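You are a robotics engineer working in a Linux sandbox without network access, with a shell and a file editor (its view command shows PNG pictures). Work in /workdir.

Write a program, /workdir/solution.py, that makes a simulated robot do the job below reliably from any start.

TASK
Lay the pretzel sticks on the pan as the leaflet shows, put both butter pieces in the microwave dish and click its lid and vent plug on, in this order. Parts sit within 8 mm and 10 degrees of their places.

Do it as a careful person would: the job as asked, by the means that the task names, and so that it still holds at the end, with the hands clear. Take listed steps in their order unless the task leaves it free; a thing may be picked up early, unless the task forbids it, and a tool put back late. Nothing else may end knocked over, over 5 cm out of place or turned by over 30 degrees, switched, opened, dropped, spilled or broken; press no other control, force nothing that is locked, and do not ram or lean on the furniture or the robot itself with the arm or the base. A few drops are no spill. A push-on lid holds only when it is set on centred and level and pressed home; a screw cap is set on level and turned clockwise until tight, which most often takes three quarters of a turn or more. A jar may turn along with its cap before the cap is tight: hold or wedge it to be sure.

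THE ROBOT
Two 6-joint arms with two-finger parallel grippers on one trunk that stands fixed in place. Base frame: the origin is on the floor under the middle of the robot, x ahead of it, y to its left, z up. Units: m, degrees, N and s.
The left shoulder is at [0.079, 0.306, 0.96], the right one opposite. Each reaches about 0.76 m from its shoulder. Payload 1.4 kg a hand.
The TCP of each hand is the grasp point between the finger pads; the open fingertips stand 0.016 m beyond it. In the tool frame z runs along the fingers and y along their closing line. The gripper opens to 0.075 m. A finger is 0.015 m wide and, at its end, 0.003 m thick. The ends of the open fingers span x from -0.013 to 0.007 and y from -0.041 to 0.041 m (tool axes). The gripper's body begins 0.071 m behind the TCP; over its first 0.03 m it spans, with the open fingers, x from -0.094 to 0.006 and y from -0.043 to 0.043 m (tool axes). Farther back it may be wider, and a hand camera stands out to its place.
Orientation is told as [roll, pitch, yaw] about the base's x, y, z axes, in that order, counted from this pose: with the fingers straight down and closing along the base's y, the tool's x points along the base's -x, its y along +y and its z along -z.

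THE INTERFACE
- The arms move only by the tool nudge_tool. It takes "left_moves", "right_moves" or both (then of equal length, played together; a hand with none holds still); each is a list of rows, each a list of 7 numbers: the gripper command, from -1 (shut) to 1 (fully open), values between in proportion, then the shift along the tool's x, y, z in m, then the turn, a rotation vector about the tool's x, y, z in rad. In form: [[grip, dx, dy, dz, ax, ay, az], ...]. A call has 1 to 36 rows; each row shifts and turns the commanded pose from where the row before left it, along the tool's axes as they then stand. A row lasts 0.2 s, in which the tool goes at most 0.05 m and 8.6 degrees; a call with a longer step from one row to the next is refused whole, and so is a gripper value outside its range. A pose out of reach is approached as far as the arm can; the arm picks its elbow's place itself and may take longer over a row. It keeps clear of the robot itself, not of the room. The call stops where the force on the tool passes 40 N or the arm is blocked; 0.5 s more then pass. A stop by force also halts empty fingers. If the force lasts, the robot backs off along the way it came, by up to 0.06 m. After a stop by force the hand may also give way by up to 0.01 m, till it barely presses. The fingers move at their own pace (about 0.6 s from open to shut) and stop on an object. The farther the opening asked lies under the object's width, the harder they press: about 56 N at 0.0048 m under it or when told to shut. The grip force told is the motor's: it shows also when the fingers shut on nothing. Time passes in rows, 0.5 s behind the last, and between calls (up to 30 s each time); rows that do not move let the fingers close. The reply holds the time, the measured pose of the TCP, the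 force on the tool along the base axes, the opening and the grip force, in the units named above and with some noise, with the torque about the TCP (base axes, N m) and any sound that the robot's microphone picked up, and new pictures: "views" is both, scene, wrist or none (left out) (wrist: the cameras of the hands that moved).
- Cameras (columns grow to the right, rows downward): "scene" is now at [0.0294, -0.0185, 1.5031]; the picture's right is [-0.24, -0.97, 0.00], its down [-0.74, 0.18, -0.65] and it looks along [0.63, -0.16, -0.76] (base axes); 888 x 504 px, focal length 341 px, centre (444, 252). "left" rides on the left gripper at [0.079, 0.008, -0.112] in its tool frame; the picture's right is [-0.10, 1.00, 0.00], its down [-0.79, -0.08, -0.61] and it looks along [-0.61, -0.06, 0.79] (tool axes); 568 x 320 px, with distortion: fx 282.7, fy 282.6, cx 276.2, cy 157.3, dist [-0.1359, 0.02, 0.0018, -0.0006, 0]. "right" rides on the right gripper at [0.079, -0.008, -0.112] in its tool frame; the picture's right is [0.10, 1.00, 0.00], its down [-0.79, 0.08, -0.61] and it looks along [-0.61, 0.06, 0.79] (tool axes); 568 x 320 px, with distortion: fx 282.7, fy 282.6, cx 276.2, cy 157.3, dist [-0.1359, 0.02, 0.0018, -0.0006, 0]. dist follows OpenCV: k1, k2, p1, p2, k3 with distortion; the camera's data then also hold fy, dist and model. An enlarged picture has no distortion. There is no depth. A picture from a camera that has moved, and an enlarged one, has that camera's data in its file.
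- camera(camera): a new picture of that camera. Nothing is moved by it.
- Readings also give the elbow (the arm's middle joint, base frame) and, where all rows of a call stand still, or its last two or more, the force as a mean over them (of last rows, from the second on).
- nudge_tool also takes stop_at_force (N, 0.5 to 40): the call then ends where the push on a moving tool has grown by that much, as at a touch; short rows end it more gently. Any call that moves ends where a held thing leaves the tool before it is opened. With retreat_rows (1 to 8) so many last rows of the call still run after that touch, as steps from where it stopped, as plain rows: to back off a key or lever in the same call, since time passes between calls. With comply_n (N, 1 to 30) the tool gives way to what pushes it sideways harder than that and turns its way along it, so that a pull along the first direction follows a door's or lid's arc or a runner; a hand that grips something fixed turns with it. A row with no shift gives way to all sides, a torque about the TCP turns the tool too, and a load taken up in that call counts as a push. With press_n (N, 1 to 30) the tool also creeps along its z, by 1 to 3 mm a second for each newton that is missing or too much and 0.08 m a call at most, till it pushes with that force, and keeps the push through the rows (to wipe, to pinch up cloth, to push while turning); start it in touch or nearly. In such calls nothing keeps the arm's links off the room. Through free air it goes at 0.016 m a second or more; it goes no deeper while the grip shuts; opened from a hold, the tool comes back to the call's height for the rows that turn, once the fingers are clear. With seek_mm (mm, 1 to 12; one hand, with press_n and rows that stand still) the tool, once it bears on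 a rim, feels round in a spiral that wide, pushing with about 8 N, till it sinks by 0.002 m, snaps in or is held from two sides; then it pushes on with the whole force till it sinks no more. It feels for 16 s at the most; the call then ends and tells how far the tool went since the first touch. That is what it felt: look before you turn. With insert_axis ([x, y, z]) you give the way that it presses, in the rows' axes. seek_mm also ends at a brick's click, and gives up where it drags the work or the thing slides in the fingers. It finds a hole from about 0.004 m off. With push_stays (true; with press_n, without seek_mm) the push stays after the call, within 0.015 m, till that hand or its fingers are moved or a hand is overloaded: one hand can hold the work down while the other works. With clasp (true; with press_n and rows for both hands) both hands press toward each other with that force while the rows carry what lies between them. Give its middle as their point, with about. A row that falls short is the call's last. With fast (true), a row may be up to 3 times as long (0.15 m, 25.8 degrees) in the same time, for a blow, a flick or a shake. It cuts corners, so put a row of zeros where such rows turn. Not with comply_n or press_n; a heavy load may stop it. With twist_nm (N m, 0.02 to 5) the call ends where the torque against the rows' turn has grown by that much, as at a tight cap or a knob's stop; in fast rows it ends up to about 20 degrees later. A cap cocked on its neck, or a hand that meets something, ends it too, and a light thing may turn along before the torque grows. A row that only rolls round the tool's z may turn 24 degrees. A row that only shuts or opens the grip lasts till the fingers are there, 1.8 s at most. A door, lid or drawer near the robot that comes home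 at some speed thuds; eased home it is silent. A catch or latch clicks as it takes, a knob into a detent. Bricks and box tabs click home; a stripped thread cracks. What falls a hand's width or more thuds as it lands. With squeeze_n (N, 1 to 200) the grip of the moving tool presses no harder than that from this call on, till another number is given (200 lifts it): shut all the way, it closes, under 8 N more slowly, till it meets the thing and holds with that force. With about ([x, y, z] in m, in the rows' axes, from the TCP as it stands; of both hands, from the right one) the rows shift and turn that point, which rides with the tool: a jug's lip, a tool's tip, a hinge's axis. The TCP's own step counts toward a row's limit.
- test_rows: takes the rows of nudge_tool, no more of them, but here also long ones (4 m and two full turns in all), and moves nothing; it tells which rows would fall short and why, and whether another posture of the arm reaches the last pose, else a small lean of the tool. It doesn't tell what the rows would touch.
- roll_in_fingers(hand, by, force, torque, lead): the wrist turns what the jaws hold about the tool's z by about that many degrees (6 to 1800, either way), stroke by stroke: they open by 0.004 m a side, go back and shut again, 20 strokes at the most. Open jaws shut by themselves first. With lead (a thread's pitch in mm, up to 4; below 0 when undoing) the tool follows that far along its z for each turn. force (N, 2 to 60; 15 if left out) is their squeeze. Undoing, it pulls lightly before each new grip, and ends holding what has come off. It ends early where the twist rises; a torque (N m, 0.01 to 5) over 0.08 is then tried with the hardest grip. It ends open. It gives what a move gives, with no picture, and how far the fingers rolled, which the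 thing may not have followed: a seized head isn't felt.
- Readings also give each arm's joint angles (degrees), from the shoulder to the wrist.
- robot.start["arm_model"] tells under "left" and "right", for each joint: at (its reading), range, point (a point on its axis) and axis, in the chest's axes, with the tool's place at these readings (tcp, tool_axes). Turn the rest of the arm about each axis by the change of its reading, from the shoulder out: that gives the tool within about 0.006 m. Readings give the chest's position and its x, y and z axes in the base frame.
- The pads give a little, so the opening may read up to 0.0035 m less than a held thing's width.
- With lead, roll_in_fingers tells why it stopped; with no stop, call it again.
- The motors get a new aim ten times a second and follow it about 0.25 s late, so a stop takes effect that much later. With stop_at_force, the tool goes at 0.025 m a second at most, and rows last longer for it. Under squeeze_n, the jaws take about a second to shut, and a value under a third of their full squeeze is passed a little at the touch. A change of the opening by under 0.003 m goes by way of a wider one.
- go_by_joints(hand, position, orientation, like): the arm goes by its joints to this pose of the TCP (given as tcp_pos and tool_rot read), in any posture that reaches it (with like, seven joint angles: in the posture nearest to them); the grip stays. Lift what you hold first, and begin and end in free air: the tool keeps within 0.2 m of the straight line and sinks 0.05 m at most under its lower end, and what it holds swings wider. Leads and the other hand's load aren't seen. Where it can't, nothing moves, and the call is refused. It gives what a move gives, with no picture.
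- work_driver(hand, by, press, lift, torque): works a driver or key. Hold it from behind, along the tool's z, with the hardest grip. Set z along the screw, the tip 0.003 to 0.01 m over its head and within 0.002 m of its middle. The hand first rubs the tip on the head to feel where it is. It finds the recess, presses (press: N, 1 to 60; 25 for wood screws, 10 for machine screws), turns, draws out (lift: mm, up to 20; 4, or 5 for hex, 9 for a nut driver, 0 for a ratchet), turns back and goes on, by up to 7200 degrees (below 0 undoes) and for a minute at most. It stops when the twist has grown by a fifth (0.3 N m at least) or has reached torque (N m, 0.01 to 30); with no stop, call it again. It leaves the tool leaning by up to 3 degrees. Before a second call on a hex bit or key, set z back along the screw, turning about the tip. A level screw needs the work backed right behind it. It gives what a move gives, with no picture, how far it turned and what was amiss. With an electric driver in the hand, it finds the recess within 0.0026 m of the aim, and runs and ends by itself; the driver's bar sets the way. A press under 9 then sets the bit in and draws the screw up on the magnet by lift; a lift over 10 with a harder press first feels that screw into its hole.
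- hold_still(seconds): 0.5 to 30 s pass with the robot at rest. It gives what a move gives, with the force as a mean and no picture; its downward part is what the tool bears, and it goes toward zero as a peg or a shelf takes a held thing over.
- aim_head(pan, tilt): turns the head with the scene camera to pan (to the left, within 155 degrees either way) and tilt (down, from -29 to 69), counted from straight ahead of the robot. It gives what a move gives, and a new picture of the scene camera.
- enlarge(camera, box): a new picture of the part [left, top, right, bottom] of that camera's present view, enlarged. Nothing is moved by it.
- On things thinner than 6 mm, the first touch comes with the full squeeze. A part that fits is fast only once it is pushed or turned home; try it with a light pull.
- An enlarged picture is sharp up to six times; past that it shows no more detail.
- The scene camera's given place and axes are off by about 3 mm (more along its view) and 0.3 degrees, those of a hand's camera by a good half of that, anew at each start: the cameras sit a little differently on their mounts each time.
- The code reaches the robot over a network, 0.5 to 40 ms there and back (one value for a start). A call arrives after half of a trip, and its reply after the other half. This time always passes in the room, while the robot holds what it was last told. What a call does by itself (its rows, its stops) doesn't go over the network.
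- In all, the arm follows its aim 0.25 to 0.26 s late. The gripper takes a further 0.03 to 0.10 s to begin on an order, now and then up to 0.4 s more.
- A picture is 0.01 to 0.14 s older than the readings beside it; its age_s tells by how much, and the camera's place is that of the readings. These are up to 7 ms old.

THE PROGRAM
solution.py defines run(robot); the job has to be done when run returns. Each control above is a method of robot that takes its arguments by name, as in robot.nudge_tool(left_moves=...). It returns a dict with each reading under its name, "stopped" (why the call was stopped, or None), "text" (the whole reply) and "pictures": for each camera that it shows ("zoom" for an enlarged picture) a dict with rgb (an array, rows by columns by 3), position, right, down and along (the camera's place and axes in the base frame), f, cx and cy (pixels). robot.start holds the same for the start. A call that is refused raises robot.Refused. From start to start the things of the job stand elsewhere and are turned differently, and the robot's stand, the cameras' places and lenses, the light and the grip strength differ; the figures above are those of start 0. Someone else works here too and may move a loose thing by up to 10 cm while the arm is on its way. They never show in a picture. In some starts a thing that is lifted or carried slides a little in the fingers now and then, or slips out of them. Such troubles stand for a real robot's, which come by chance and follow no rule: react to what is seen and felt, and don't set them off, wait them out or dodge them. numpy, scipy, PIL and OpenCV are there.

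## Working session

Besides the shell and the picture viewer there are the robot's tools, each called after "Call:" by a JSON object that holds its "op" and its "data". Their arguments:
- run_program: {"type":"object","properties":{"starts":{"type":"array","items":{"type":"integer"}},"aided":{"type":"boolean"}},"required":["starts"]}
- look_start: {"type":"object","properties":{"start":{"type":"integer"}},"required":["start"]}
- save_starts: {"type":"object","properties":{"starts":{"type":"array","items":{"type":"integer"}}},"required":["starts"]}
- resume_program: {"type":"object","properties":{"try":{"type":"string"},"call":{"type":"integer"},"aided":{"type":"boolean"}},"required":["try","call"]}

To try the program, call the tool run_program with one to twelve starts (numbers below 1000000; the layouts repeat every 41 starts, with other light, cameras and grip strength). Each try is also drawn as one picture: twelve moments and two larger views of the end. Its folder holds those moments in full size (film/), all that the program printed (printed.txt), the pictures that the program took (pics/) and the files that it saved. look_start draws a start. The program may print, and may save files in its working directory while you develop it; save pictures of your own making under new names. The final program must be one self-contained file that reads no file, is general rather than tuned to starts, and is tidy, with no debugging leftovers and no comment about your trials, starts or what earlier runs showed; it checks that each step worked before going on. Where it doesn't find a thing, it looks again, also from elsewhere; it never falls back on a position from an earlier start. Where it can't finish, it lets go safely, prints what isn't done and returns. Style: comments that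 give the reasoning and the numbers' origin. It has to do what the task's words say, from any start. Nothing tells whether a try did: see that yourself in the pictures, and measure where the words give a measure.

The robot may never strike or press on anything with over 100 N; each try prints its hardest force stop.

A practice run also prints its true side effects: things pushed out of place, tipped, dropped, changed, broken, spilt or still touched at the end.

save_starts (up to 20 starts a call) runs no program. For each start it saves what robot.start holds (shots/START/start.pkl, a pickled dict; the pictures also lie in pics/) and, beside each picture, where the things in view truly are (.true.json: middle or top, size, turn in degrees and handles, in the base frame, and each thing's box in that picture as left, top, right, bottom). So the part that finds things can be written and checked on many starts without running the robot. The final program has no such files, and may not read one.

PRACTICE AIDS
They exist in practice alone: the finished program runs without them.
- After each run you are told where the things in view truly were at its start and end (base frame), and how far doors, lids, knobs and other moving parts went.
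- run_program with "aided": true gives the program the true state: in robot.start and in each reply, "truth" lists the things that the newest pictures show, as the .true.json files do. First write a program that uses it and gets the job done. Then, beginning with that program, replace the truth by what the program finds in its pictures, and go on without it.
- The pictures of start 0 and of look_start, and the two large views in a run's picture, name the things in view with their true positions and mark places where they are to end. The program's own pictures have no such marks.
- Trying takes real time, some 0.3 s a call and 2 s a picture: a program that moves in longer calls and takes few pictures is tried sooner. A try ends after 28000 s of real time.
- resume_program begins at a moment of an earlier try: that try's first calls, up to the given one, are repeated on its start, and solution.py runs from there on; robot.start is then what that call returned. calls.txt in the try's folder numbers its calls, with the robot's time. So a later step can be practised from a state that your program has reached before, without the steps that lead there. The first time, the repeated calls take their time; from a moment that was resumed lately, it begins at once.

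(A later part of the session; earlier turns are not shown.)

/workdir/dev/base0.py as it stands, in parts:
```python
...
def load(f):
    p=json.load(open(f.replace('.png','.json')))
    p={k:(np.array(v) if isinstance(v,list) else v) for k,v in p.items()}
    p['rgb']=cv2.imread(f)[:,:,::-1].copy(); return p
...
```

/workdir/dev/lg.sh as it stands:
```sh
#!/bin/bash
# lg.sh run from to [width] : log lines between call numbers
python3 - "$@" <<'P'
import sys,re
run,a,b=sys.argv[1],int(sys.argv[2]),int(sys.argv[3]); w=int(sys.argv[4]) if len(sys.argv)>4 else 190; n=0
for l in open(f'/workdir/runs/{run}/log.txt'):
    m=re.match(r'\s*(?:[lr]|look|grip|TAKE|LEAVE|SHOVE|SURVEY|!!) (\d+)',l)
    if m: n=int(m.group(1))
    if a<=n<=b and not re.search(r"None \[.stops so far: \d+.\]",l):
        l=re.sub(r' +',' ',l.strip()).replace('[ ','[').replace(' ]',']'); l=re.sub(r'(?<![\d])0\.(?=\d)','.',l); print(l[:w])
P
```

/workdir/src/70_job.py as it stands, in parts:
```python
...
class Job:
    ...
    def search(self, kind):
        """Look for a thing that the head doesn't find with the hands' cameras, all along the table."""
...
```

Call:
{"op": "run_program", "data": {"starts": [96,107,112,87,89,83,84,90,92,97,101,104], "aided": true}}

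```text
start 96: the program ran to its end; ended at 723 s after 362 calls; force stops 0; side effects: none; picture: runs/029_start96/film.png
truly, at the start (base frame, m): fluted pan middle [0.47, -0.005, 0.734], turned -90.0 degrees; salted pretzel stick middle [0.46, 0.489, 0.751], turned 0.0 degrees; rye pretzel stick middle [0.329, 0.034, 0.737], turned 92.0 degrees; salted pretzel stick middle [0.464, 0.442, 0.751], turned -1.0 degrees; rye pretzel stick middle [0.337, 0.39, 0.737], turned 101.0 degrees; salted pretzel stick middle [0.456, 0.254, 0.751], turned 1.0 degrees; rye pretzel stick middle [0.452, 0.157, 0.737], turned -180.0 degrees; salted pretzel stick middle [0.479, 0.353, 0.751], turned 0.0 degrees; microwave dish middle [0.441, -0.286, 0.748], turned -88.0 degrees; whole butter stick middle [0.31, -0.317, 0.746], turned 99.0 degrees; half butter stick middle [0.664, -0.049, 0.741], turned 36.0 degrees; microwave dish lid middle [0.545, -0.305, 0.737], turned -90.0 degrees; vent plug middle [0.33, 0.264, 0.736], turned -127.0 degrees; plug rest middle [0.327, -0.11, 0.731], turned -90.0 degrees; dough board middle [0.46, 0.348, 0.732], turned -90.0 degrees; butter board middle [0.348, -0.303, 0.728], turned -94.0 degrees
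truly, at the end (base frame, m): fluted pan middle [0.47, -0.005, 0.734], turned -90.0 degrees; salted pretzel stick middle [0.469, 0.035, 0.741], turned 0.0 degrees; rye pretzel stick middle [0.468, -0.088, 0.741], turned 0.0 degrees; salted pretzel stick middle [0.469, 0.117, 0.741], turned 0.0 degrees; rye pretzel stick middle [0.47, -0.005, 0.741], turned -180.0 degrees; salted pretzel stick middle [0.468, -0.046, 0.741], turned 0.0 degrees; rye pretzel stick middle [0.47, 0.076, 0.741], turned 180.0 degrees; salted pretzel stick middle [0.472, -0.126, 0.741], turned 0.0 degrees; microwave dish middle [0.428, -0.287, 0.748], turned -87.0 degrees; whole butter stick middle [0.427, -0.252, 0.745], turned -87.0 degrees; half butter stick middle [0.431, -0.351, 0.745], turned -87.0 degrees; microwave dish lid middle [0.428, -0.287, 0.778], turned -87.0 degrees; vent plug middle [0.428, -0.287, 0.793], turned 176.0 degrees; caddy handle middle [0.342, -0.555, 0.751], turned 0.0 degrees; caddy slat middle [0.397, -0.55, 0.753], turned -90.0 degrees; caddy slat middle [0.442, -0.55, 0.753], turned -90.0 degrees
All done.

start 107: the program ran to its end; ended at 1257 s after 560 calls; force stops 0; side effects: salted stick broken; picture: runs/029_start107/film.png
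truly, at the start (base frame, m): fluted pan middle [0.42, -0.055, 0.734], turned -90.0 degrees; salted pretzel stick middle [0.423, 0.441, 0.751], turned 2.0 degrees; rye pretzel stick middle [0.43, 0.253, 0.751], turned 1.0 degrees; salted pretzel stick middle [0.429, 0.394, 0.751], turned 1.0 degrees; rye pretzel stick middle [0.421, 0.346, 0.751], turned 3.0 degrees; salted pretzel stick middle [0.426, 0.206, 0.751], turned 3.0 degrees; rye pretzel stick middle [0.318, 0.367, 0.737], turned 90.0 degrees; salted pretzel stick middle [0.263, 0.199, 0.737], turned 77.0 degrees; microwave dish middle [0.39, -0.361, 0.748], turned -93.0 degrees; whole butter stick middle [0.27, -0.371, 0.747], turned 106.0 degrees; half butter stick middle [0.561, -0.069, 0.741], turned 63.0 degrees; microwave dish lid middle [0.518, -0.357, 0.737], turned -90.0 degrees; vent plug middle [0.327, -0.243, 0.735], turned 59.0 degrees; plug rest middle [0.277, -0.16, 0.731], turned -90.0 degrees; butter board middle [0.29, -0.355, 0.728], turned -89.0 degrees; dough board middle [0.427, 0.3, 0.732], turned -88.0 degrees
truly, at the end (base frame, m): fluted pan middle [0.415, -0.057, 0.734], turned -91.0 degrees; salted pretzel stick middle [0.416, -0.097, 0.741], turned -1.0 degrees; rye pretzel stick middle [0.412, -0.138, 0.741], turned -1.0 degrees; salted pretzel stick middle [0.415, -0.016, 0.739], turned -1.0 degrees; rye pretzel stick middle [0.414, -0.056, 0.741], turned -1.0 degrees; salted pretzel stick middle [0.415, 0.066, 0.741], turned -1.0 degrees; rye pretzel stick middle [0.419, 0.026, 0.741], turned 179.0 degrees; salted pretzel stick middle [0.413, -0.18, 0.741], turned -1.0 degrees; microwave dish middle [0.378, -0.369, 0.748], turned -86.0 degrees; whole butter stick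 middle [0.375, -0.335, 0.745], turned -86.0 degrees; half butter stick middle [0.383, -0.434, 0.745], turned -86.0 degrees; microwave dish lid middle [0.378, -0.369, 0.778], turned -86.0 degrees; vent plug middle [0.469, -0.371, 0.735], turned -70.0 degrees; caddy handle middle [0.292, -0.605, 0.751], turned 0.0 degrees; caddy slat middle [0.347, -0.6, 0.753], turned -90.0 degrees; butter board middle [0.29, -0.355, 0.728], turned -89.0 degrees
Setback: the fingers didn't get down beside the salted stick
Setback: the half butter stick is not where it was expected
Setback: from near, the grip planned for the vent plug looks poor
Setback: the fingers didn't get down beside the vent plug
Setback: the vent plug doesn't go home
Setback: the right arm stopped in row 2 (right hand): the held thing left the tool; the commanded pose is now the measured one
Setback: from near, the grip planned for the vent plug looks poor
Setback: the vent plug is not where it was expected
Setback: from near, the grip planned for the vent plug looks poor
Setback: from near, the grip planned for the vent plug looks poor
Setback: no way is found to put a vent plug in its place
Setback: no way is found to put a vent plug in its place
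Setback: no way is found to put a vent plug in its place
Setback: no way is found to put a vent plug in its place
Not done: the vent plug, and all that comes after it.

start 112: the program ran to its end; ended at 3066 s after 1411 calls; force stops 0; side effects: butter board on the floor; vent rest was pushed out of place; melt lid is still touched; picture: runs/029_start112/film.png
truly, at the start (base frame, m): fluted pan middle [0.635, -0.012, 0.734], turned -89.0 degrees; salted pretzel stick middle [0.565, 0.472, 0.751], turned 2.0 degrees; rye pretzel stick middle [0.571, 0.284, 0.751], turned 1.0 degrees; salted pretzel stick middle [0.57, 0.425, 0.751], turned 1.0 degrees; rye pretzel stick middle [0.562, 0.378, 0.751], turned 3.0 degrees; salted pretzel stick middle [0.567, 0.237, 0.751], turned 3.0 degrees; rye pretzel stick middle [0.577, 0.19, 0.751], turned 1.0 degrees; salted pretzel stick middle [0.572, 0.331, 0.751], turned 1.0 degrees; microwave dish middle [0.59, -0.305, 0.748], turned -90.0 degrees; whole butter stick middle [0.437, -0.352, 0.741], turned 85.0 degrees; half butter stick middle [0.513, -0.278, 0.747], turned 69.0 degrees; microwave dish lid middle [0.7, -0.306, 0.737], turned -85.0 degrees; vent plug middle [0.438, -0.175, 0.736], turned 100.0 degrees; plug rest middle [0.477, -0.11, 0.731], turned -90.0 degrees; butter board middle [0.49, -0.305, 0.728], turned -90.0 degrees; dough board middle [0.569, 0.331, 0.732], turned -88.0 degrees
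truly, at the end (base frame, m): fluted pan middle [0.653, 0.16, 0.734], turned -130.0 degrees; salted pretzel stick middle [0.575, 0.065, 0.741], turned 140.0 degrees; rye pretzel stick middle [0.601, 0.097, 0.741], turned 140.0 degrees; salted pretzel stick middle [0.677, 0.192, 0.741], turned -40.0 degrees; rye pretzel stick middle [0.704, 0.222, 0.741], turned -40.0 degrees; salted pretzel stick middle [0.625, 0.129, 0.741], turned 140.0 degrees; rye pretzel stick middle [0.652, 0.159, 0.741], turned -40.0 degrees; salted pretzel stick middle [0.731, 0.254, 0.741], turned -40.0 degrees; microwave dish middle [0.72, -0.248, 0.748], turned -77.0 degrees; whole butter stick middle [0.714, -0.212, 0.745], turned -77.0 degrees; half butter stick middle [0.737, -0.311, 0.745], turned -77.0 degrees; microwave dish lid middle [0.72, -0.247, 0.779], turned -77.0 degrees; leaflet middle [0.876, -0.257, 0.83], turned -88.0 degrees; caddy end board middle [0.689, -0.55, 0.837], turned 0.0 degrees; plug rest middle [0.473, -0.427, 0.731], turned -78.0 degrees; caddy end board middle [0.639, -0.55, 0.837], turned 0.0 degrees
Setback: the lid is not where it was expected
Setback: the lid is not where it was expected
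Setback: the dish is not where it was expected
Setback: the dish is not where it was expected
Setback: no dish is to be seen
Setback: the dish is not where it was expected
Setback: no dish is to be seen
Setback: the dish is not where it was expected
Setback: no dish is to be seen
Setback: the dish is not where it was expected
Setback: no dish is to be seen
Setback: the dish is not where it was expected
Setback: the lid doesn't go home
Setback: the lid doesn't go home
Setback: the lid doesn't go home
Setback: the lid doesn't go home
Setback: the lid doesn't go home
Setback: the lid doesn't go home
Setback: the lid doesn't go home
Setback: the lid doesn't go home
Setback: the lid doesn't go home
Setback: the lid doesn't go home
Setback: the lid doesn't go home
Setback: the lid doesn't go home
Setback: the lid doesn't go home
Setback: the lid doesn't go home
Setback: the lid doesn't go home
Setback: the lid doesn't go home
Setback: the lid doesn't go home
Not done: the salted stick, and all that comes after it.

start 87: the program ran to its end; ended at 700 s after 342 calls; force stops 0; side effects: none; picture: runs/029_start87/film.png
truly, at the start (base frame, m): fluted pan middle [0.472, -0.049, 0.734], turned -90.0 degrees; salted pretzel stick middle [0.46, 0.439, 0.751], turned 0.0 degrees; rye pretzel stick middle [0.326, 0.11, 0.737], turned -81.0 degrees; salted pretzel stick middle [0.565, 0.399, 0.737], turned 92.0 degrees; rye pretzel stick middle [0.339, 0.329, 0.737], turned 102.0 degrees; salted pretzel stick middle [0.491, 0.204, 0.751], turned -2.0 degrees; rye pretzel stick middle [0.464, 0.132, 0.751], turned -1.0 degrees; salted pretzel stick middle [0.447, 0.342, 0.751], turned 138.0 degrees; microwave dish middle [0.434, -0.358, 0.748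], turned -83.0 degrees; whole butter stick middle [0.328, -0.393, 0.747], turned 100.0 degrees; half butter stick middle [0.305, -0.245, 0.746], turned -57.0 degrees; microwave dish lid middle [0.545, -0.368, 0.737], turned -93.0 degrees; vent plug middle [0.329, -0.044, 0.736], turned -108.0 degrees; butter board middle [0.34, -0.355, 0.728], turned -90.0 degrees; dough board middle [0.46, 0.298, 0.732], turned -90.0 degrees; plug rest middle [0.327, -0.16, 0.731], turned -90.0 degrees
truly, at the end (base frame, m): fluted pan middle [0.472, -0.049, 0.734], turned -90.0 degrees; salted pretzel stick middle [0.475, -0.171, 0.741], turned 1.0 degrees; rye pretzel stick middle [0.471, -0.13, 0.741], turned 180.0 degrees; salted pretzel stick middle [0.472, 0.075, 0.741], turned -1.0 degrees; rye pretzel stick middle [0.471, -0.049, 0.741], turned 179.0 degrees; salted pretzel stick middle [0.473, -0.091, 0.741], turned 0.0 degrees; rye pretzel stick middle [0.47, 0.033, 0.741], turned -1.0 degrees; salted pretzel stick middle [0.473, -0.008, 0.741], turned 180.0 degrees; microwave dish middle [0.429, -0.36, 0.748], turned -87.0 degrees; whole butter stick middle [0.429, -0.324, 0.745], turned 93.0 degrees; half butter stick middle [0.433, -0.428, 0.745], turned 94.0 degrees; microwave dish lid middle [0.429, -0.36, 0.778], turned -87.0 degrees; vent plug middle [0.429, -0.36, 0.793], turned 149.0 degrees; caddy handle middle [0.342, -0.605, 0.751], turned 0.0 degrees; caddy slat middle [0.397, -0.6, 0.753], turned -90.0 degrees; butter board middle [0.34, -0.355, 0.728], turned -90.0 degrees
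All done.

start 89: the program ran to its end; ended at 651 s after 356 calls; force stops 0; side effects: none; picture: runs/029_start89/film.png
truly, at the start (base frame, m): fluted pan middle [0.577, -0.017, 0.734], turned -92.0 degrees; salted pretzel stick middle [0.56, 0.489, 0.751], turned 0.0 degrees; rye pretzel stick middle [0.561, 0.301, 0.751], turned -1.0 degrees; salted pretzel stick middle [0.564, 0.442, 0.751], turned -1.0 degrees; rye pretzel stick middle [0.555, 0.395, 0.751], turned 1.0 degrees; salted pretzel stick middle [0.598, 0.346, 0.751], turned 3.0 degrees; rye pretzel stick middle [0.425, 0.345, 0.737], turned -103.0 degrees; salted pretzel stick middle [0.423, 0.147, 0.737], turned 74.0 degrees; microwave dish middle [0.55, -0.298, 0.748], turned -91.0 degrees; whole butter stick middle [0.43, -0.268, 0.747], turned -106.0 degrees; half butter stick middle [0.403, -0.054, 0.741], turned 176.0 degrees; microwave dish lid middle [0.647, -0.297, 0.737], turned -89.0 degrees; vent plug middle [0.439, 0.012, 0.736], turned 103.0 degrees; plug rest middle [0.427, -0.11, 0.731], turned -90.0 degrees; butter board middle [0.423, -0.295, 0.728], turned -93.0 degrees; dough board middle [0.56, 0.348, 0.732], turned -90.0 degrees
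truly, at the end (base frame, m): fluted pan middle [0.578, -0.018, 0.734], turned -92.0 degrees; salted pretzel stick middle [0.575, -0.059, 0.741], turned -2.0 degrees; rye pretzel stick middle [0.575, -0.017, 0.741], turned -3.0 degrees; salted pretzel stick middle [0.577, 0.023, 0.741], turned -3.0 degrees; rye pretzel stick middle [0.573, -0.102, 0.741], turned -2.0 degrees; salted pretzel stick middle [0.581, 0.106, 0.741], turned -3.0 degrees; rye pretzel stick middle [0.581, 0.064, 0.741], turned 177.0 degrees; salted pretzel stick middle [0.571, -0.141, 0.741], turned -2.0 degrees; microwave dish middle [0.551, -0.298, 0.748], turned -90.0 degrees; whole butter stick middle [0.552, -0.261, 0.745], turned -91.0 degrees; half butter stick middle [0.551, -0.362, 0.745], turned 89.0 degrees; microwave dish lid middle [0.551, -0.298, 0.778], turned -91.0 degrees; vent plug middle [0.551, -0.298, 0.793], turned 117.0 degrees; caddy handle middle [0.442, -0.555, 0.751], turned 0.0 degrees; caddy slat middle [0.497, -0.55, 0.753], turned -90.0 degrees; butter board middle [0.423, -0.295, 0.728], turned -93.0 degrees
All done.

start 83: the program ran to its end; ended at 984 s after 621 calls; force stops 0; side effects: none; picture: runs/029_start83/film.png
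truly, at the start (base frame, m): fluted pan middle [0.533, -0.019, 0.734], turned -91.0 degrees; salted pretzel stick middle [0.573, 0.499, 0.751], turned -6.0 degrees; rye pretzel stick middle [0.526, 0.291, 0.751], turned -5.0 degrees; salted pretzel stick middle [0.538, 0.432, 0.751], turned -5.0 degrees; rye pretzel stick middle [0.386, 0.424, 0.737], turned -97.0 degrees; salted pretzel stick middle [0.376, 0.231, 0.737], turned 100.0 degrees; rye pretzel stick middle [0.523, 0.197, 0.751], turned -4.0 degrees; salted pretzel stick middle [0.531, 0.338, 0.751], turned -4.0 degrees; microwave dish middle [0.487, -0.316, 0.748], turned -90.0 degrees; whole butter stick middle [0.399, -0.354, 0.747], turned -89.0 degrees; half butter stick middle [0.397, -0.232, 0.747], turned -89.0 degrees; microwave dish lid middle [0.624, -0.325, 0.737], turned -84.0 degrees; vent plug middle [0.333, -0.409, 0.736], turned -144.0 degrees; butter board middle [0.399, -0.309, 0.728], turned -89.0 degrees; plug rest middle [0.377, -0.11, 0.731], turned -90.0 degrees; dough board middle [0.528, 0.338, 0.732], turned -94.0 degrees
truly, at the end (base frame, m): fluted pan middle [0.533, -0.02, 0.734], turned -91.0 degrees; salted pretzel stick middle [0.536, 0.103, 0.741], turned -2.0 degrees; rye pretzel stick middle [0.531, -0.02, 0.741], turned -2.0 degrees; salted pretzel stick middle [0.532, -0.061, 0.741], turned -1.0 degrees; rye pretzel stick middle [0.534, 0.062, 0.741], turned 179.0 degrees; salted pretzel stick middle [0.532, -0.141, 0.741], turned -1.0 degrees; rye pretzel stick middle [0.53, -0.103, 0.741], turned -1.0 degrees; salted pretzel stick middle [0.535, 0.021, 0.741], turned -1.0 degrees; microwave dish middle [0.491, -0.315, 0.748], turned -90.0 degrees; whole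 butter stick middle [0.489, -0.279, 0.745], turned 90.0 degrees; half butter stick middle [0.488, -0.382, 0.745], turned -90.0 degrees; microwave dish lid middle [0.491, -0.315, 0.778], turned -90.0 degrees; vent plug middle [0.491, -0.315, 0.793], turned -169.0 degrees; caddy handle middle [0.392, -0.555, 0.751], turned 0.0 degrees; caddy slat middle [0.447, -0.55, 0.753], turned -90.0 degrees; caddy slat middle [0.492, -0.55, 0.753], turned -90.0 degrees
Setback: the rye stick is not where it was expected
Setback: the vent plug doesn't go home
Setback: the vent plug doesn't go home
Setback: the vent plug doesn't go home
All done.

start 84: the program ran to its end; ended at 730 s after 384 calls; force stops 0; side effects: none; picture: runs/029_start84/film.png
truly, at the start (base frame, m): fluted pan middle [0.57, 0.045, 0.734], turned -90.0 degrees; salted pretzel stick middle [0.563, 0.535, 0.751], turned 2.0 degrees; rye pretzel stick middle [0.57, 0.347, 0.751], turned 1.0 degrees; salted pretzel stick middle [0.568, 0.488, 0.751], turned 1.0 degrees; rye pretzel stick middle [0.561, 0.441, 0.751], turned 3.0 degrees; salted pretzel stick middle [0.525, 0.269, 0.751], turned -26.0 degrees; rye pretzel stick middle [0.41, 0.314, 0.737], turned -87.0 degrees; salted pretzel stick middle [0.57, 0.394, 0.751], turned 1.0 degrees; microwave dish middle [0.545, -0.226, 0.748], turned -92.0 degrees; whole butter stick middle [0.428, -0.285, 0.747], turned 147.0 degrees; half butter stick middle [0.456, -0.156, 0.747], turned -139.0 degrees; microwave dish lid middle [0.642, -0.259, 0.737], turned -91.0 degrees; vent plug middle [0.432, 0.056, 0.736], turned 152.0 degrees; plug rest middle [0.427, -0.06, 0.731], turned -90.0 degrees; butter board middle [0.44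, -0.255, 0.728], turned -90.0 degrees; dough board middle [0.567, 0.394, 0.732], turned -88.0 degrees
truly, at the end (base frame, m): fluted pan middle [0.57, 0.046, 0.734], turned -90.0 degrees; salted pretzel stick middle [0.572, 0.005, 0.741], turned 0.0 degrees; rye pretzel stick middle [0.568, -0.036, 0.741], turned 0.0 degrees; salted pretzel stick middle [0.57, 0.087, 0.741], turned 0.0 degrees; rye pretzel stick middle [0.567, 0.046, 0.741], turned 0.0 degrees; salted pretzel stick middle [0.57, -0.077, 0.741], turned 0.0 degrees; rye pretzel stick middle [0.571, 0.128, 0.741], turned 0.0 degrees; salted pretzel stick middle [0.571, 0.168, 0.741], turned 0.0 degrees; microwave dish middle [0.546, -0.226, 0.748], turned -92.0 degrees; whole butter stick middle [0.546, -0.191, 0.745], turned -92.0 degrees; half butter stick middle [0.543, -0.289, 0.745], turned 88.0 degrees; microwave dish lid middle [0.546, -0.226, 0.778], turned -91.0 degrees; vent plug middle [0.546, -0.226, 0.793], turned 106.0 degrees; caddy handle middle [0.442, -0.505, 0.751], turned 0.0 degrees; caddy slat middle [0.497, -0.5, 0.753], turned -90.0 degrees; caddy slat middle [0.542, -0.5, 0.753], turned -90.0 degrees
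Setback: the salted stick is not where it was expected
Setback: the left arm stopped in row 4 (left hand): the held thing left the tool; the commanded pose is now the measured one
All done.

start 90: the program ran to its end; ended at 972 s after 488 calls; force stops 0; side effects: none; picture: runs/029_start90/film.png
truly, at the start (base frame, m): fluted pan middle [0.418, -0.157, 0.734], turned -86.0 degrees; salted pretzel stick middle [0.43, 0.337, 0.751], turned -8.0 degrees; rye pretzel stick middle [0.404, 0.151, 0.751], turned -9.0 degrees; salted pretzel stick middle [0.427, 0.29, 0.751], turned -9.0 degrees; rye pretzel stick middle [0.411, 0.245, 0.751], turned -7.0 degrees; salted pretzel stick middle [0.392, 0.105, 0.751], turned -7.0 degrees; rye pretzel stick middle [0.253, 0.034, 0.737], turned 98.0 degrees; salted pretzel stick middle [0.412, 0.197, 0.751], turned -9.0 degrees; microwave dish middle [0.39, -0.46, 0.748], turned -87.0 degrees; whole butter stick middle [0.25, -0.523, 0.746], turned 69.0 degrees; half butter stick middle [0.29, -0.378, 0.747], turned -90.0 degrees; microwave dish lid middle [0.495, -0.455, 0.737], turned -90.0 degrees; vent plug middle [0.234, -0.433, 0.736], turned 86.0 degrees; butter board middle [0.29, -0.455, 0.728], turned -90.0 degrees; plug rest middle [0.277, -0.26, 0.731], turned -90.0 degrees; dough board middle [0.409, 0.197, 0.732], turned -98.0 degrees
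truly, at the end (base frame, m): fluted pan middle [0.419, -0.155, 0.734], turned -86.0 degrees; salted pretzel stick middle [0.415, -0.114, 0.741], turned 4.0 degrees; rye pretzel stick middle [0.419, -0.156, 0.741], turned 3.0 degrees; salted pretzel stick middle [0.411, -0.032, 0.741], turned 3.0 degrees; rye pretzel stick middle [0.414, -0.075, 0.741], turned 3.0 degrees; salted pretzel stick middle [0.427, -0.277, 0.741], turned 4.0 degrees; rye pretzel stick middle [0.423, -0.237, 0.741], turned 3.0 degrees; salted pretzel stick middle [0.42, -0.195, 0.741], turned 3.0 degrees; microwave dish middle [0.39, -0.46, 0.748], turned -87.0 degrees; whole butter stick middle [0.389, -0.422, 0.745], turned 93.0 degrees; half butter stick middle [0.394, -0.524, 0.745], turned -87.0 degrees; microwave dish lid middle [0.39, -0.46, 0.778], turned -87.0 degrees; vent plug middle [0.39, -0.46, 0.793], turned 29.0 degrees; butter board middle [0.29, -0.455, 0.728], turned -90.0 degrees; caddy handle middle [0.292, -0.705, 0.751], turned 0.0 degrees; caddy slat middle [0.347, -0.7, 0.753], turned -90.0 degrees
Setback: the right arm stopped in row 19 (right hand): the held thing left the tool; the commanded pose is now the measured one
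Setback: the salted stick has left the fingers
Setback: from near, the grip planned for the salted stick looks poor
Setback: the right arm can't get over its goal
Setback: the right arm can't get over its goal
Setback: the right arm can't get over its goal
Setback: the right arm can't get over its goal
Setback: the right arm can't get over its goal
Setback: the vent plug doesn't go home
All done.

start 92: the program ran to its end; ended at 700 s after 346 calls; force stops 0; side effects: none; picture: runs/029_start92/film.png
truly, at the start (base frame, m): fluted pan middle [0.47, -0.105, 0.734], turned -90.0 degrees; salted pretzel stick middle [0.403, 0.373, 0.751], turned 3.0 degrees; rye pretzel stick middle [0.413, 0.185, 0.751], turned 2.0 degrees; salted pretzel stick middle [0.409, 0.326, 0.751], turned 2.0 degrees; rye pretzel stick middle [0.402, 0.279, 0.751], turned 4.0 degrees; salted pretzel stick middle [0.297, 0.042, 0.737], turned -101.0 degrees; rye pretzel stick middle [0.42, 0.091, 0.751], turned 2.0 degrees; salted pretzel stick middle [0.285, 0.245, 0.737], turned -72.0 degrees; microwave dish middle [0.439, -0.431, 0.748], turned -90.0 degrees; whole butter stick middle [0.341, -0.448, 0.747], turned -87.0 degrees; half butter stick middle [0.304, -0.346, 0.747], turned 29.0 degrees; microwave dish lid middle [0.562, -0.426, 0.737], turned -91.0 degrees; vent plug middle [0.312, -0.104, 0.736], turned 25.0 degrees; butter board middle [0.339, -0.403, 0.728], turned -87.0 degrees; plug rest middle [0.327, -0.21, 0.731], turned -90.0 degrees; dough board middle [0.409, 0.232, 0.732], turned -87.0 degrees
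truly, at the end (base frame, m): fluted pan middle [0.47, -0.105, 0.734], turned -90.0 degrees; salted pretzel stick middle [0.47, -0.063, 0.741], turned 0.0 degrees; rye pretzel stick middle [0.469, -0.106, 0.741], turned -1.0 degrees; salted pretzel stick middle [0.468, 0.019, 0.741], turned 0.0 degrees; rye pretzel stick middle [0.469, -0.024, 0.741], turned 0.0 degrees; salted pretzel stick middle [0.469, -0.228, 0.741], turned 180.0 degrees; rye pretzel stick middle [0.47, -0.188, 0.741], turned 0.0 degrees; salted pretzel stick middle [0.47, -0.145, 0.741], turned 180.0 degrees; microwave dish middle [0.431, -0.433, 0.748], turned -90.0 degrees; whole butter stick middle [0.433, -0.398, 0.745], turned 90.0 degrees; half butter stick middle [0.431, -0.499, 0.745], turned 90.0 degrees; microwave dish lid middle [0.431, -0.433, 0.778], turned -90.0 degrees; vent plug middle [0.431, -0.433, 0.793], turned -156.0 degrees; butter board middle [0.339, -0.403, 0.728], turned -87.0 degrees; caddy handle middle [0.342, -0.655, 0.751], turned 0.0 degrees; caddy slat middle [0.397, -0.65, 0.753], turned -90.0 degrees
Setback: the dish is not where it was expected
All done.

start 97: the program ran to its end; ended at 1454 s after 670 calls; force stops 0; side effects: rye stick broken; melt lid is still touched; picture: runs/029_start97/film.png
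truly, at the start (base frame, m): fluted pan middle [0.579, -0.168, 0.734], turned -92.0 degrees; salted pretzel stick middle [0.581, 0.328, 0.751], turned 1.0 degrees; rye pretzel stick middle [0.413, 0.042, 0.737], turned 70.0 degrees; salted pretzel stick middle [0.585, 0.281, 0.751], turned 0.0 degrees; rye pretzel stick middle [0.451, 0.235, 0.737], turned 69.0 degrees; salted pretzel stick middle [0.563, 0.116, 0.751], turned -167.0 degrees; rye pretzel stick middle [0.589, 0.046, 0.751], turned 0.0 degrees; salted pretzel stick middle [0.586, 0.187, 0.751], turned 0.0 degrees; microwave dish middle [0.543, -0.474, 0.748], turned -92.0 degrees; whole butter stick middle [0.428, -0.558, 0.747], turned -6.0 degrees; half butter stick middle [0.426, -0.465, 0.747], turned -34.0 degrees; microwave dish lid middle [0.649, -0.464, 0.737], turned -93.0 degrees; vent plug middle [0.409, -0.157, 0.736], turned -177.0 degrees; plug rest middle [0.427, -0.26, 0.731], turned -90.0 degrees; butter board middle [0.414, -0.443, 0.728], turned -88.0 degrees; dough board middle [0.583, 0.187, 0.732], turned -89.0 degrees
truly, at the end (base frame, m): fluted pan middle [0.579, -0.17, 0.734], turned -92.0 degrees; salted pretzel stick middle [0.584, -0.046, 0.741], turned -2.0 degrees; rye pretzel stick middle [0.575, -0.251, 0.741], turned -2.0 degrees; salted pretzel stick middle [0.579, -0.127, 0.741], turned -3.0 degrees; rye pretzel stick middle [0.582, -0.084, 0.74], turned -3.0 degrees; salted pretzel stick middle [0.572, -0.291, 0.741], turned 178.0 degrees; rye pretzel stick middle [0.579, -0.171, 0.741], turned -3.0 degrees; salted pretzel stick middle [0.578, -0.21, 0.741], turned 178.0 degrees; microwave dish middle [0.645, -0.449, 0.748], turned -90.0 degrees; whole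 butter stick middle [0.647, -0.414, 0.745], turned -90.0 degrees; half butter stick middle [0.644, -0.514, 0.745], turned -90.0 degrees; microwave dish lid middle [0.645, -0.449, 0.779], turned -91.0 degrees; vent plug middle [0.408, -0.147, 0.735], turned -178.0 degrees; leaflet middle [0.803, -0.385, 0.83], turned -94.0 degrees; butter board middle [0.414, -0.443, 0.728], turned -88.0 degrees; caddy end board middle [0.639, -0.7, 0.837], turned 0.0 degrees
Setback: the rye stick is not where it was expected
Setback: the right arm stopped in row 9 (right hand): the held thing left the tool; the commanded pose is now the measured one
Setback: the dish is not where it was expected
Setback: the dish is not where it was expected
Setback: the left arm fell short
Setback: the dish is not where it was expected
Setback: the dish is not where it was expected
Setback: no dish is to be seen
Setback: the dish is not where it was expected
Setback: the dish is not where it was expected
Setback: no dish is to be seen
Setback: the dish is not where it was expected
Setback: the dish is not where it was expected
Setback: no dish is to be seen
Setback: the dish is not where it was expected
Setback: the dish is not where it was expected
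Setback: no dish is to be seen
Setback: the lid doesn't go home
Setback: the lid doesn't go home
Setback: the lid doesn't go home
Not done: the lid, and all that comes after it.

start 101: the program ran to its end; ended at 1173 s after 641 calls; force stops 0; side effects: melt lid is still touched; picture: runs/029_start101/film.png
truly, at the start (base frame, m): fluted pan middle [0.525, -0.079, 0.734], turned -90.0 degrees; salted pretzel stick middle [0.377, 0.233, 0.737], turned -75.0 degrees; rye pretzel stick middle [0.532, 0.246, 0.751], turned 3.0 degrees; salted pretzel stick middle [0.461, 0.444, 0.751], turned -165.0 degrees; rye pretzel stick middle [0.519, 0.34, 0.751], turned 5.0 degrees; salted pretzel stick middle [0.529, 0.199, 0.751], turned 5.0 degrees; rye pretzel stick middle [0.542, 0.153, 0.751], turned 3.0 degrees; salted pretzel stick middle [0.53, 0.293, 0.751], turned 4.0 degrees; microwave dish middle [0.498, -0.36, 0.748], turned -88.0 degrees; whole butter stick middle [0.377, -0.382, 0.747], turned 26.0 degrees; half butter stick middle [0.385, -0.034, 0.741], turned -159.0 degrees; microwave dish lid middle [0.595, -0.355, 0.737], turned -90.0 degrees; vent plug middle [0.337, -0.222, 0.736], turned -172.0 degrees; plug rest middle [0.377, -0.16, 0.731], turned -90.0 degrees; butter board middle [0.39, -0.355, 0.728], turned -90.0 degrees; dough board middle [0.527, 0.293, 0.732], turned -86.0 degrees
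truly, at the end (base frame, m): fluted pan middle [0.519, -0.042, 0.734], turned -95.0 degrees; salted pretzel stick middle [0.511, -0.163, 0.741], turned 174.0 degrees; rye pretzel stick middle [0.524, 0.039, 0.741], turned -5.0 degrees; salted pretzel stick middle [0.513, -0.083, 0.741], turned 175.0 degrees; rye pretzel stick middle [0.518, -0.044, 0.741], turned -5.0 degrees; salted pretzel stick middle [0.528, 0.08, 0.741], turned -5.0 degrees; rye pretzel stick middle [0.512, -0.127, 0.741], turned -5.0 degrees; salted pretzel stick middle [0.522, -0.002, 0.741], turned -5.0 degrees; microwave dish middle [0.313, 0.125, 0.754], turned -106.0 degrees; whole butter stick middle [0.32, 0.16, 0.75], turned -106.0 degrees; half butter stick middle [0.292, 0.059, 0.754], turned 74.0 degrees; microwave dish lid middle [0.314, 0.126, 0.785], turned -105.0 degrees; dough board middle [0.527, 0.293, 0.732], turned -86.0 degrees; plug rest middle [0.372, -0.151, 0.731], turned -90.0 degrees; leaflet middle [0.759, 0.196, 0.83], turned -82.0 degrees
Setback: the left arm can't reach that far
Setback: the dish is not where it was expected
Setback: the dish is not where it was expected
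Setback: the dish is not where it was expected
Setback: the dish is not where it was expected
Setback: the lid doesn't go home
Setback: the lid doesn't go home
Setback: the lid doesn't go home
Setback: the dish is not where it was expected
Setback: the left arm fell short
Setback: the left arm fell short
Setback: the left arm fell short
Setback: the left arm fell short
Setback: the left arm fell short
Setback: the left arm fell short
Setback: the left arm fell short
Setback: the left arm fell short
Setback: the left arm fell short
Setback: the left arm fell short
Setback: the left arm fell short
Setback: the left arm fell short
Setback: the left arm fell short
Setback: the left arm fell short
Setback: the left arm fell short
Setback: the left arm fell short
Setback: the left arm fell short
Setback: the left arm fell short
Setback: the left arm fell short
Setback: the left arm fell short
Setback: the left arm fell short
Setback: the left arm fell short
Setback: the left arm fell short
Setback: the left arm fell short
Setback: the left arm fell short
Setback: the left arm fell short
Setback: the left arm fell short
Setback: the left arm fell short
Setback: the left arm fell short
Setback: the left arm fell short
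Setback: the left arm fell short
Setback: the left arm fell short
Setback: the left arm fell short
Setback: the left arm fell short
Setback: the left arm fell short
Setback: the left arm fell short
Setback: the left arm fell short
Setback: the left arm fell short
Setback: the left arm fell short
Setback: the left arm fell short
Setback: the left arm fell short
Setback: the left arm fell short
Setback: the left arm fell short
Setback: the left arm fell short
Not done: the dish, and all that comes after it.

start 104: the program ran to its end; ended at 811 s after 437 calls; force stops 0; side effects: none; picture: runs/029_start104/film.png
truly, at the start (base frame, m): fluted pan middle [0.581, -0.112, 0.734], turned -91.0 degrees; salted pretzel stick middle [0.565, 0.401, 0.751], turned 0.0 degrees; rye pretzel stick middle [0.565, 0.213, 0.751], turned -1.0 degrees; salted pretzel stick middle [0.568, 0.354, 0.751], turned -1.0 degrees; rye pretzel stick middle [0.559, 0.307, 0.751], turned 1.0 degrees; salted pretzel stick middle [0.6, 0.139, 0.751], turned 173.0 degrees; rye pretzel stick middle [0.406, 0.146, 0.737], turned -115.0 degrees; salted pretzel stick middle [0.567, 0.26, 0.751], turned -1.0 degrees; microwave dish middle [0.544, -0.427, 0.748], turned -94.0 degrees; whole butter stick middle [0.391, -0.46, 0.744], turned 84.0 degrees; half butter stick middle [0.438, -0.319, 0.747], turned -88.0 degrees; microwave dish lid middle [0.653, -0.394, 0.737], turned -93.0 degrees; vent plug middle [0.448, -0.105, 0.736], turned 166.0 degrees; plug rest middle [0.427, -0.21, 0.731], turned -90.0 degrees; butter board middle [0.441, -0.396, 0.728], turned -88.0 degrees; dough board middle [0.564, 0.26, 0.732], turned -90.0 degrees
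truly, at the end (base frame, m): fluted pan middle [0.581, -0.112, 0.734], turned -91.0 degrees; salted pretzel stick middle [0.58, -0.154, 0.741], turned 179.0 degrees; rye pretzel stick middle [0.582, -0.113, 0.741], turned -1.0 degrees; salted pretzel stick middle [0.583, -0.073, 0.741], turned -1.0 degrees; rye pretzel stick middle [0.577, -0.031, 0.741], turned -1.0 degrees; salted pretzel stick middle [0.578, -0.235, 0.741], turned -1.0 degrees; rye pretzel stick middle [0.581, -0.194, 0.741], turned 179.0 degrees; salted pretzel stick middle [0.582, 0.01, 0.741], turned -1.0 degrees; microwave dish middle [0.545, -0.428, 0.748], turned -94.0 degrees; whole butter stick middle [0.549, -0.392, 0.745], turned 86.0 degrees; half butter stick middle [0.54, -0.493, 0.745], turned -94.0 degrees; microwave dish lid middle [0.545, -0.428, 0.778], turned -94.0 degrees; vent plug middle [0.545, -0.428, 0.793], turned 133.0 degrees; caddy handle middle [0.442, -0.655, 0.751], turned 0.0 degrees; butter board middle [0.441, -0.396, 0.728], turned -88.0 degrees; caddy slat middle [0.497, -0.65, 0.753], turned -90.0 degrees
Setback: the left arm stopped in row 4 (left hand): the held thing left the tool; the commanded pose is now the measured one
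All done.
```

```bash
cd /workdir; for s in 101 97 112 92; do echo == $s; grep -n -m1 "TAKE [0-9]* lid" runs/029_start$s/log.txt | cut -c1-60; done; dev/lg.sh 029_start101 280 345 165 | grep -v "^berth"
```

```text
== 101
295:TAKE 275 lid (0.600 -0.357 0.735 y90 t1) right cost 0.6 
== 97
364:TAKE 336 lid (0.648 -0.465 0.735 y87 t1) right cost 1.4 
== 112
388:TAKE 359 lid (0.704 -0.305 0.735 y95 t1) right cost 6.5 
== 92
300:TAKE 280 lid (0.559 -0.430 0.735 y88 t1) right cost 0.4 
r 280 n1 (.595 -.357 .765 p24 y-0 r-0) miss [-0. -.9 1.5 -.1 .1 -.1] F [-3.7 .2 .5] gap 49.5
r 281 n2 (.595 -.357 .755 p24 y-0 r-0) miss [1.7 .2 3. -0. -.5 .2] F [-.8 -.5 1.9] gap 49.5
r 282 n1 (.595 -.357 .755 p24 y-0 r-0) miss [1.1 .2 1.5 .1 -.3 -.1] F [-2.9 0. .7] gap 49.5
grip 283 (.0, 2) {'squeeze_n': 40} gap 30.8 33.1
r 284 n2 (.595 -.357 .767 p24 y-0 r-0) miss [-3. .4 -6.3 .1 .8 -0.] F [-.3 .3 -3.6] gap 30.8
look 285 d [-.1 -1. -.6 -.1 0. -.1] | Pan 24/.83/3.4, Dish 47/.96/.6, Lid 87/.77/1.1 | held [2.8 .2 4.3 34.3 4.4 83.]
LEAVE 285 lid dish (.000 .000 .049 y0 t0) pivot 0
r 286 n12 (.457 -.363 .838 p25 y2 r-0) miss [3.1 1.2 4.1 -.4 -.7 .1] F [3.2 -.1 -.7] gap 30.8
look 287 d [1. -.9 .2 -.1 -.1 -.1] | Pan 38/.94/3.8, Dish 81/.93/2.5, xSS 22/.34/2.7, SS 20/.80/.9, SS 40/.70/1.5, RS 28/.46/2.7, Lid 145/.70/.6 | held [.4 0. -0. .1
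r 288 n9 (.497 -.362 .843 p25 y2 r0) miss [-1.7 -1.4 -2.8 .1 .3 .1] F [-3.9 .5 -.9] gap 30.8
r 289 n4 (.497 -.362 .809 p25 y2 r0) miss [-.1 -.4 -.5 .1 -.1 .1] F [-.7 0. 1.] gap 30.8
look 290 d [.1 .2 -.5 0. -0. .1] | Pan 33/.95/2.2, Dish 60/.94/2.5, xSS 48/.36/2.3, SS 23/.76/1.8, RS 31/.53/3.7, Lid 145/.72/.2 | held [.5 0. -0. .1 -.6 .1]
r 291 n1 (.497 -.362 .807 p25 y2 r0) miss [-.4 .8 .1 -.1 .1 0.] F [-3. .3 .4] gap 30.8
r 292 n4 (.497 -.362 .794 p25 y2 r0) miss [0. .2 2.5 0. .1 -0.] F [-.1 .5 2.4] gap 30.8 {'push': 0}
r 293 n1 (.497 -.362 .794 p25 y2 r0) miss [-.2 .1 2.2 -0. -0. -0.] F [-.5 -.8 3.8] gap 30.8 {'push': 0}
r 294 n1 (.497 -.362 .794 p25 y2 r0) miss [.1 .2 2.2 -0. -0. -0.] F [.2 .5 3.5] gap 30.8 {'push': 0}
grip 295 (.037,) {} gap 37.1 .1
r 296 n5 (.500 -.362 .836 p25 y2 r-0) miss [-.3 0. -.5 0. .1 -0.] F [.5 .7 -2.] gap 37.1
look 297 d [0. -.2 .1 0. -0. -.1] | Pan 55/.95/1.6, Lid 136/.86/2.0, SS 76/.44/2.2, SS 26/.78/1.2, RS 38/.50/2.0
left at [-.3 -.4 1.7]
r 299 n13 (.200 -.500 .980 p10 y-25 r0) miss [-.5 -.3 .6 -.3 -.3 .1] F [.8 .8 -1.7] gap 37.1
SURVEY 301 15
TAKE 301 lid (.502 -.362 .776 y-88 t1) right cost .0 grasp (-.000 -.004 .019 p15 y90 r0) to dish (.000 .000 .049 y0 t0) t=1299
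r 302 n12 (.458 -.363 .840 p14 y2 r-0) miss [-1. -.6 -1.4 .4 -.1 .2] F [-3.7 .1 .8] gap 74.9
look 303 d [.4 -1. -.2 -.2 -.1 -.1] | Pan 59/.94/2.1, Dish 37/.86/.2, xSS 69/.40/.7, SS 23/.79/.7, SS 45/.68/1.3, RS 32/.51/2.5, RS 44/.57/2.1, Lid 139/.85/.3
r 304 n3 (.498 -.362 .821 p14 y2 r-0) miss [.1 1.4 -.1 .3 -0. -.1] F [-4. .2 .3] gap 49.9
look 305 d [.3 -.4 -.1 -.1 -.1 0.] | Pan 62/.95/1.1, Lid 147/.83/.8, SS 76/.44/.8, SS 27/.75/.9, RS 43/.49/1.4
r 306 n1 (.498 -.362 .819 p14 y2 r-0) miss [.4 .9 -.5 .2 -.3 0.] F [.7 0. 1.5] gap 49.9
r 307 n4 (.498 -.362 .796 p14 y2 r-0) miss [-.1 .4 .4 0. -.1 -0.] F [-.3 -.7 .9] gap 49.9
!! 308 None ['heard: snap']
grip 308 (.0, 2) {'squeeze_n': 40} gap 30.8 32.1
r 309 n3 (.498 -.362 .821 p14 y2 r-0) miss [-5.5 .7 -9. .1 1.3 -0.] F [.6 .7 -4.8] gap 30.8
look 310 d [-.1 -0. -.2 -0. 0. 0.] | Pan 57/.94/.5, Dish 38/.78/.2, SS 49/.55/1.0, SS 27/.76/.8, RS 43/.48/1.2, Lid 141/.79/.4 | held [-1.8 -0. -.2 -0. -10.5 .4]
LEAVE 310 lid dish (.000 .000 .049 y0 t0) pivot 0
r 311 n4 (.458 -.363 .838 p15 y2 r-0) miss [-3.9 1.9 -4.1 .1 .9 .1] F [5.3 -.8 -3.9] gap 30.8
SETBACK the dish is not where it was expected
look 312 d [0. -.1 -.2 -0. 0. -.1] | Pan 64/.94/.7, xDish 37/.27/1.7, BB 24/.93/1.3, SS 23/.83/.8, SS 45/.67/.6, RS 34/.51/1.6, RS 43/.52/.7, Lid 142/.79/.2 | held [
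r 314 n6 (.534 -.370 .814 p15 y0 r0) miss [-6. -1.2 -7.8 .2 1.4 -.1] F [-4.7 .8 -2.4] gap 30.8
SURVEY 316 15 dish (.365 -.346 .725 y-90 t0) s.05
LEAVE 316 lid dish (.000 .000 .049 y0 t0) pivot 0
r 317 n12 (.321 -.347 .838 p15 y0 r0) miss [1.2 1. 1. -.3 -.3 .1] F [2.7 .4 -3.6] gap 30.8
SETBACK the dish is not where it was expected
look 318 d [.5 -.4 .3 -0. -.1 -.1] | Pan 40/.91/1.9, xDish 68/.48/15.9, SS 23/.64/1.3, SS 43/.68/2.3, SS 40/.73/1.0, RS 29/.70/.6, xRS 39/.42/.8, Lid 141/.77/.1 | he
r 320 n24 (.523 -.314 .814 p15 y-90 r0) miss [-2. -1.6 -6.2 .4 .8 -.3] F [-3.9 -.3 -2.5] gap 30.8
SURVEY 322 15 dish (.382 -.338 .725 y-91 t0) s.03
LEAVE 322 lid dish (.000 .000 .049 y0 t0) pivot 0
r 323 n24 (.337 -.338 .838 p15 y-1 r0) miss [-.3 -.2 1.8 -.3 .2 0.] F [3.3 .5 -4.3] gap 30.8
SETBACK the dish is not where it was expected
look 324 d [0. -.4 0. -.1 -0. -.1] | Pan 35/.91/1.0, xDish 37/.33/2.0, SS 22/.61/.6, SS 45/.69/.3, SS 49/.65/3.0, RS 45/.46/.5, RS 29/.72/.8, RS 44/.47/1.5, Lid 142/
r 326 n23 (.523 -.291 .814 p15 y-90 r0) miss [-1.9 -.6 -3.4 .2 .5 .1] F [-5. -1.2 -2.7] gap 30.8
SURVEY 328 15 dish (.268 .151 .725 y-89 t0) s.05
LEAVE 328 lid dish (.000 .000 .049 y0 t0) pivot 0
r 329 n27 (.224 .151 .838 p15 y1 r0) miss [-3.8 -2.3 -2. -.3 .5 -.1] F [-2.4 -5.2 -3.4] gap 30.4
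SETBACK the dish is not where it was expected
look 330 d [0. .2 .2 .1 -0. 0.] | xDish 37/.02/.1, DB 42/.55/.8, xSS 21/.35/2.5, xLid 141/.11/5.8 | held [0. 0. -.1 0. 0. -0.]
r 332 n12 (.339 -.020 .814 p15 y0 r0) miss [-4.6 -2. 2.9 -.7 .5 .3] F [-.5 .7 1.7] gap 30.4
SURVEY 334 14 pan (.525 -.043 .725 y85 t0) s.12
LEAVE 334 lid None (.353 .030 .735 y90 t0) pivot 0
r 335 n5 (.329 .030 .799 p15 y0 r0) miss [-1.2 -19.6 5.4 -4.3 .2 .4] F [1.2 -.4 4.7] gap 30.4
look 336 d [.9 -.2 .7 -0. -.2 -.1] | xPan 25/.22/1.3, DB 58/.73/3.2, xSS 31/.01/.4, xSS 34/.08/1.5, xSS 22/.04/4.5, RS 26/.54/2.5, xRS 30/.12/2.2, xLid 139/.15/1.5 |
r 337 n7 (.349 .030 .805 p15 y0 r0) miss [-11.6 -9.9 -1.3 -3. 2.3 .8] F [-1.9 -2. 1.5] gap 30.4
r 338 n5 (.349 .030 .805 p15 y0 r0) miss [-11.4 -10.4 -.8 -2.2 2.4 -.1] F [.6 2. -1.1] gap 30.4
r 339 n5 (.349 .030 .770 p15 y0 r0) miss [-1.9 -.7 23. -.1 .5 .7] F [-.8 -2.5 11.5] gap 30.4
look 340 d [.8 .1 0. .1 -.1 -.1] | Pan 37/.92/2.5, DB 59/.79/2.1, xSS 28/.01/.6, xSS 32/.11/.6, xSS 39/.12/1.8, xRS 33/.31/1.6, RS 30/.43/2.1, xLid 141/.22/.2 | held
r 341 n6 (.349 .030 .767 p15 y0 r0) miss [-1.2 -.7 25.8 -.1 .4 .6] F [-1.3 -2. 13.] gap 30.4
r 342 n6 (.349 .030 .767 p15 y0 r0) miss [-1.1 -.8 25.7 -.1 .4 .6] F [.3 -.5 16.] gap 30.4
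r 343 n6 (.349 .030 .767 p15 y0 r0) miss [-1. -.7 25.7 -0. .3 .6] F [-.6 -.2 16.3] gap 30.4
r 344 n6 (.349 .030 .767 p15 y0 r0) miss [-.9 -.8 25.6 -0. .2 .6] F [-.5 -2.1 16.1] gap 30.4
r 345 n11 (.349 .030 .754 p15 y0 r0) miss [-.5 -.9 37.9 0. -.1 .5] F [-3.2 -4.1 21.] gap 30.4 {'push': 0}
```

```bash
cd /workdir; python3 - <<'E'
import pickle,glob,re,collections
C=collections.Counter()
for d in sorted(glob.glob('runs/02[079]_*/rec.pkl')):
    R,V=pickle.load(open(d,'rb')); ev=[]
    for n,name,k,rep in R:
        m=re.search(r'heard: (.*)',rep['text'])
        if m:
            C[name,m[1][:20]]+=1
            if 'snap' in m[1] or 'pop' in m[1]: ev.append('%d:%s%s'%(n,m[1],'(grip)' if 'squeeze_n' in k else ''))
    if '029' in d: print(d[5:-8],*ev)
print(C)
E
for s in 107 97; do echo == $s; grep -E "grip [0-9]+ \(0.0[12]|SETBACK" runs/029_start$s/log.txt | sed 's/squeeze_n//; s/  */ /g' | cut -c1-70 | head -14; done; cat dev/exp.py | head -30
```

```text
029_start101 308:snap(grip)
029_start104 386:snap 428:snap
029_start107 370:snap
029_start112 421:snap(grip)
029_start83 323:snap 612:snap
029_start84 341:snap 375:snap
029_start87 309:snap 333:snap
029_start89 323:snap 347:snap
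029_start90 363:snap 430:snap 431:pop 437:snap 438:pop 447:snap 448:pop 479:snap
029_start92 306:snap 337:snap
029_start96 317:snap 340:snap 341:pop 353:snap
029_start97 403:snap(grip)
Counter({('nudge_tool', 'snap'): 52, ('nudge_tool', 'pop'): 6, ('nudge_tool', 'thud, thud'): 1})
== 107
 grip 44 (0.02, 2) {'': 2.0} gap 24.6 1.9
 grip 69 (0.02, 2) {'': 2.0} gap 22.8 4.1
SETBACK the fingers didn't get down beside the salted stick
 grip 110 (0.02, 2) {'': 2.0} gap 23.6 1.5
 grip 136 (0.02, 2) {'': 2.0} gap 22.8 4.1
 grip 160 (0.02, 2) {'': 2.0} gap 24.3 1.8
 grip 187 (0.02, 2) {'': 2.0} gap 22.8 3.9
 grip 230 (0.02, 2) {'': 2.0} gap 24.4 1.3
SETBACK the half butter stick is not where it was expected
 grip 327 (0.02, 2) {'': 2.0} gap 23.9 1.6
SETBACK from near, the grip planned for the vent plug looks poor
SETBACK the fingers didn't get down beside the vent plug
SETBACK the vent plug doesn't go home
SETBACK the right arm stopped in row 2 (right hand): the held thing le
== 97
 grip 43 (0.02, 2) {'': 2.0} gap 23.6 2.2
 grip 66 (0.02, 2) {'': 2.0} gap 24.4 1.6
 grip 92 (0.02, 2) {'': 2.0} gap 22.2 4.6
 grip 117 (0.02, 2) {'': 2.0} gap 22.6 4.2
 grip 147 (0.02, 2) {'': 2.0} gap 23.4 2.2
 grip 173 (0.02, 2) {'': 2.0} gap 23.8 2.9
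SETBACK the rye stick is not where it was expected
 grip 207 (0.02, 2) {'': 2.0} gap 23.8 2.4
 grip 234 (0.02, 2) {'': 2.0} gap 22.2 4.3
 grip 262 (0.02, 2) {'': 2.0} gap 23.6 2.3
SETBACK the right arm stopped in row 9 (right hand): the held thing le
 grip 272 (0.0296,) {} gap 28.9 0.1
SETBACK the dish is not where it was expected
SETBACK the dish is not where it was expected
import sys,glob,collections,numpy as np
E=[]
for f in sorted(glob.glob(f'runs/{sys.argv[1]}*/log.txt')):
    s=int(f.split('start')[1].split('/')[0])
    for l in open(f):
        if l.startswith('EXP'): E.append((s,)+eval(l[4:]))
by=collections.defaultdict(list)
for s,q,o,name,out in E: by[q,o].append((s,name,np.array([[st,*seq[-1]] for st,_,seq in out])))
for k in sorted(by):
    v=by[k]; o=[]
    for s,name,A in v:
        w=A[:,1]+A[:,2]/1.35
        if A[:,3].any() or np.median(w[-3:])<24.8: o.append('%d%s n%d stops%d w%.1f'%(s,name,len(A),A[:,3].sum(),np.median(w[-3:])))
    print(k,'grips',sum(len(x[2]) for x in v),'|',' | '.join(o))
```

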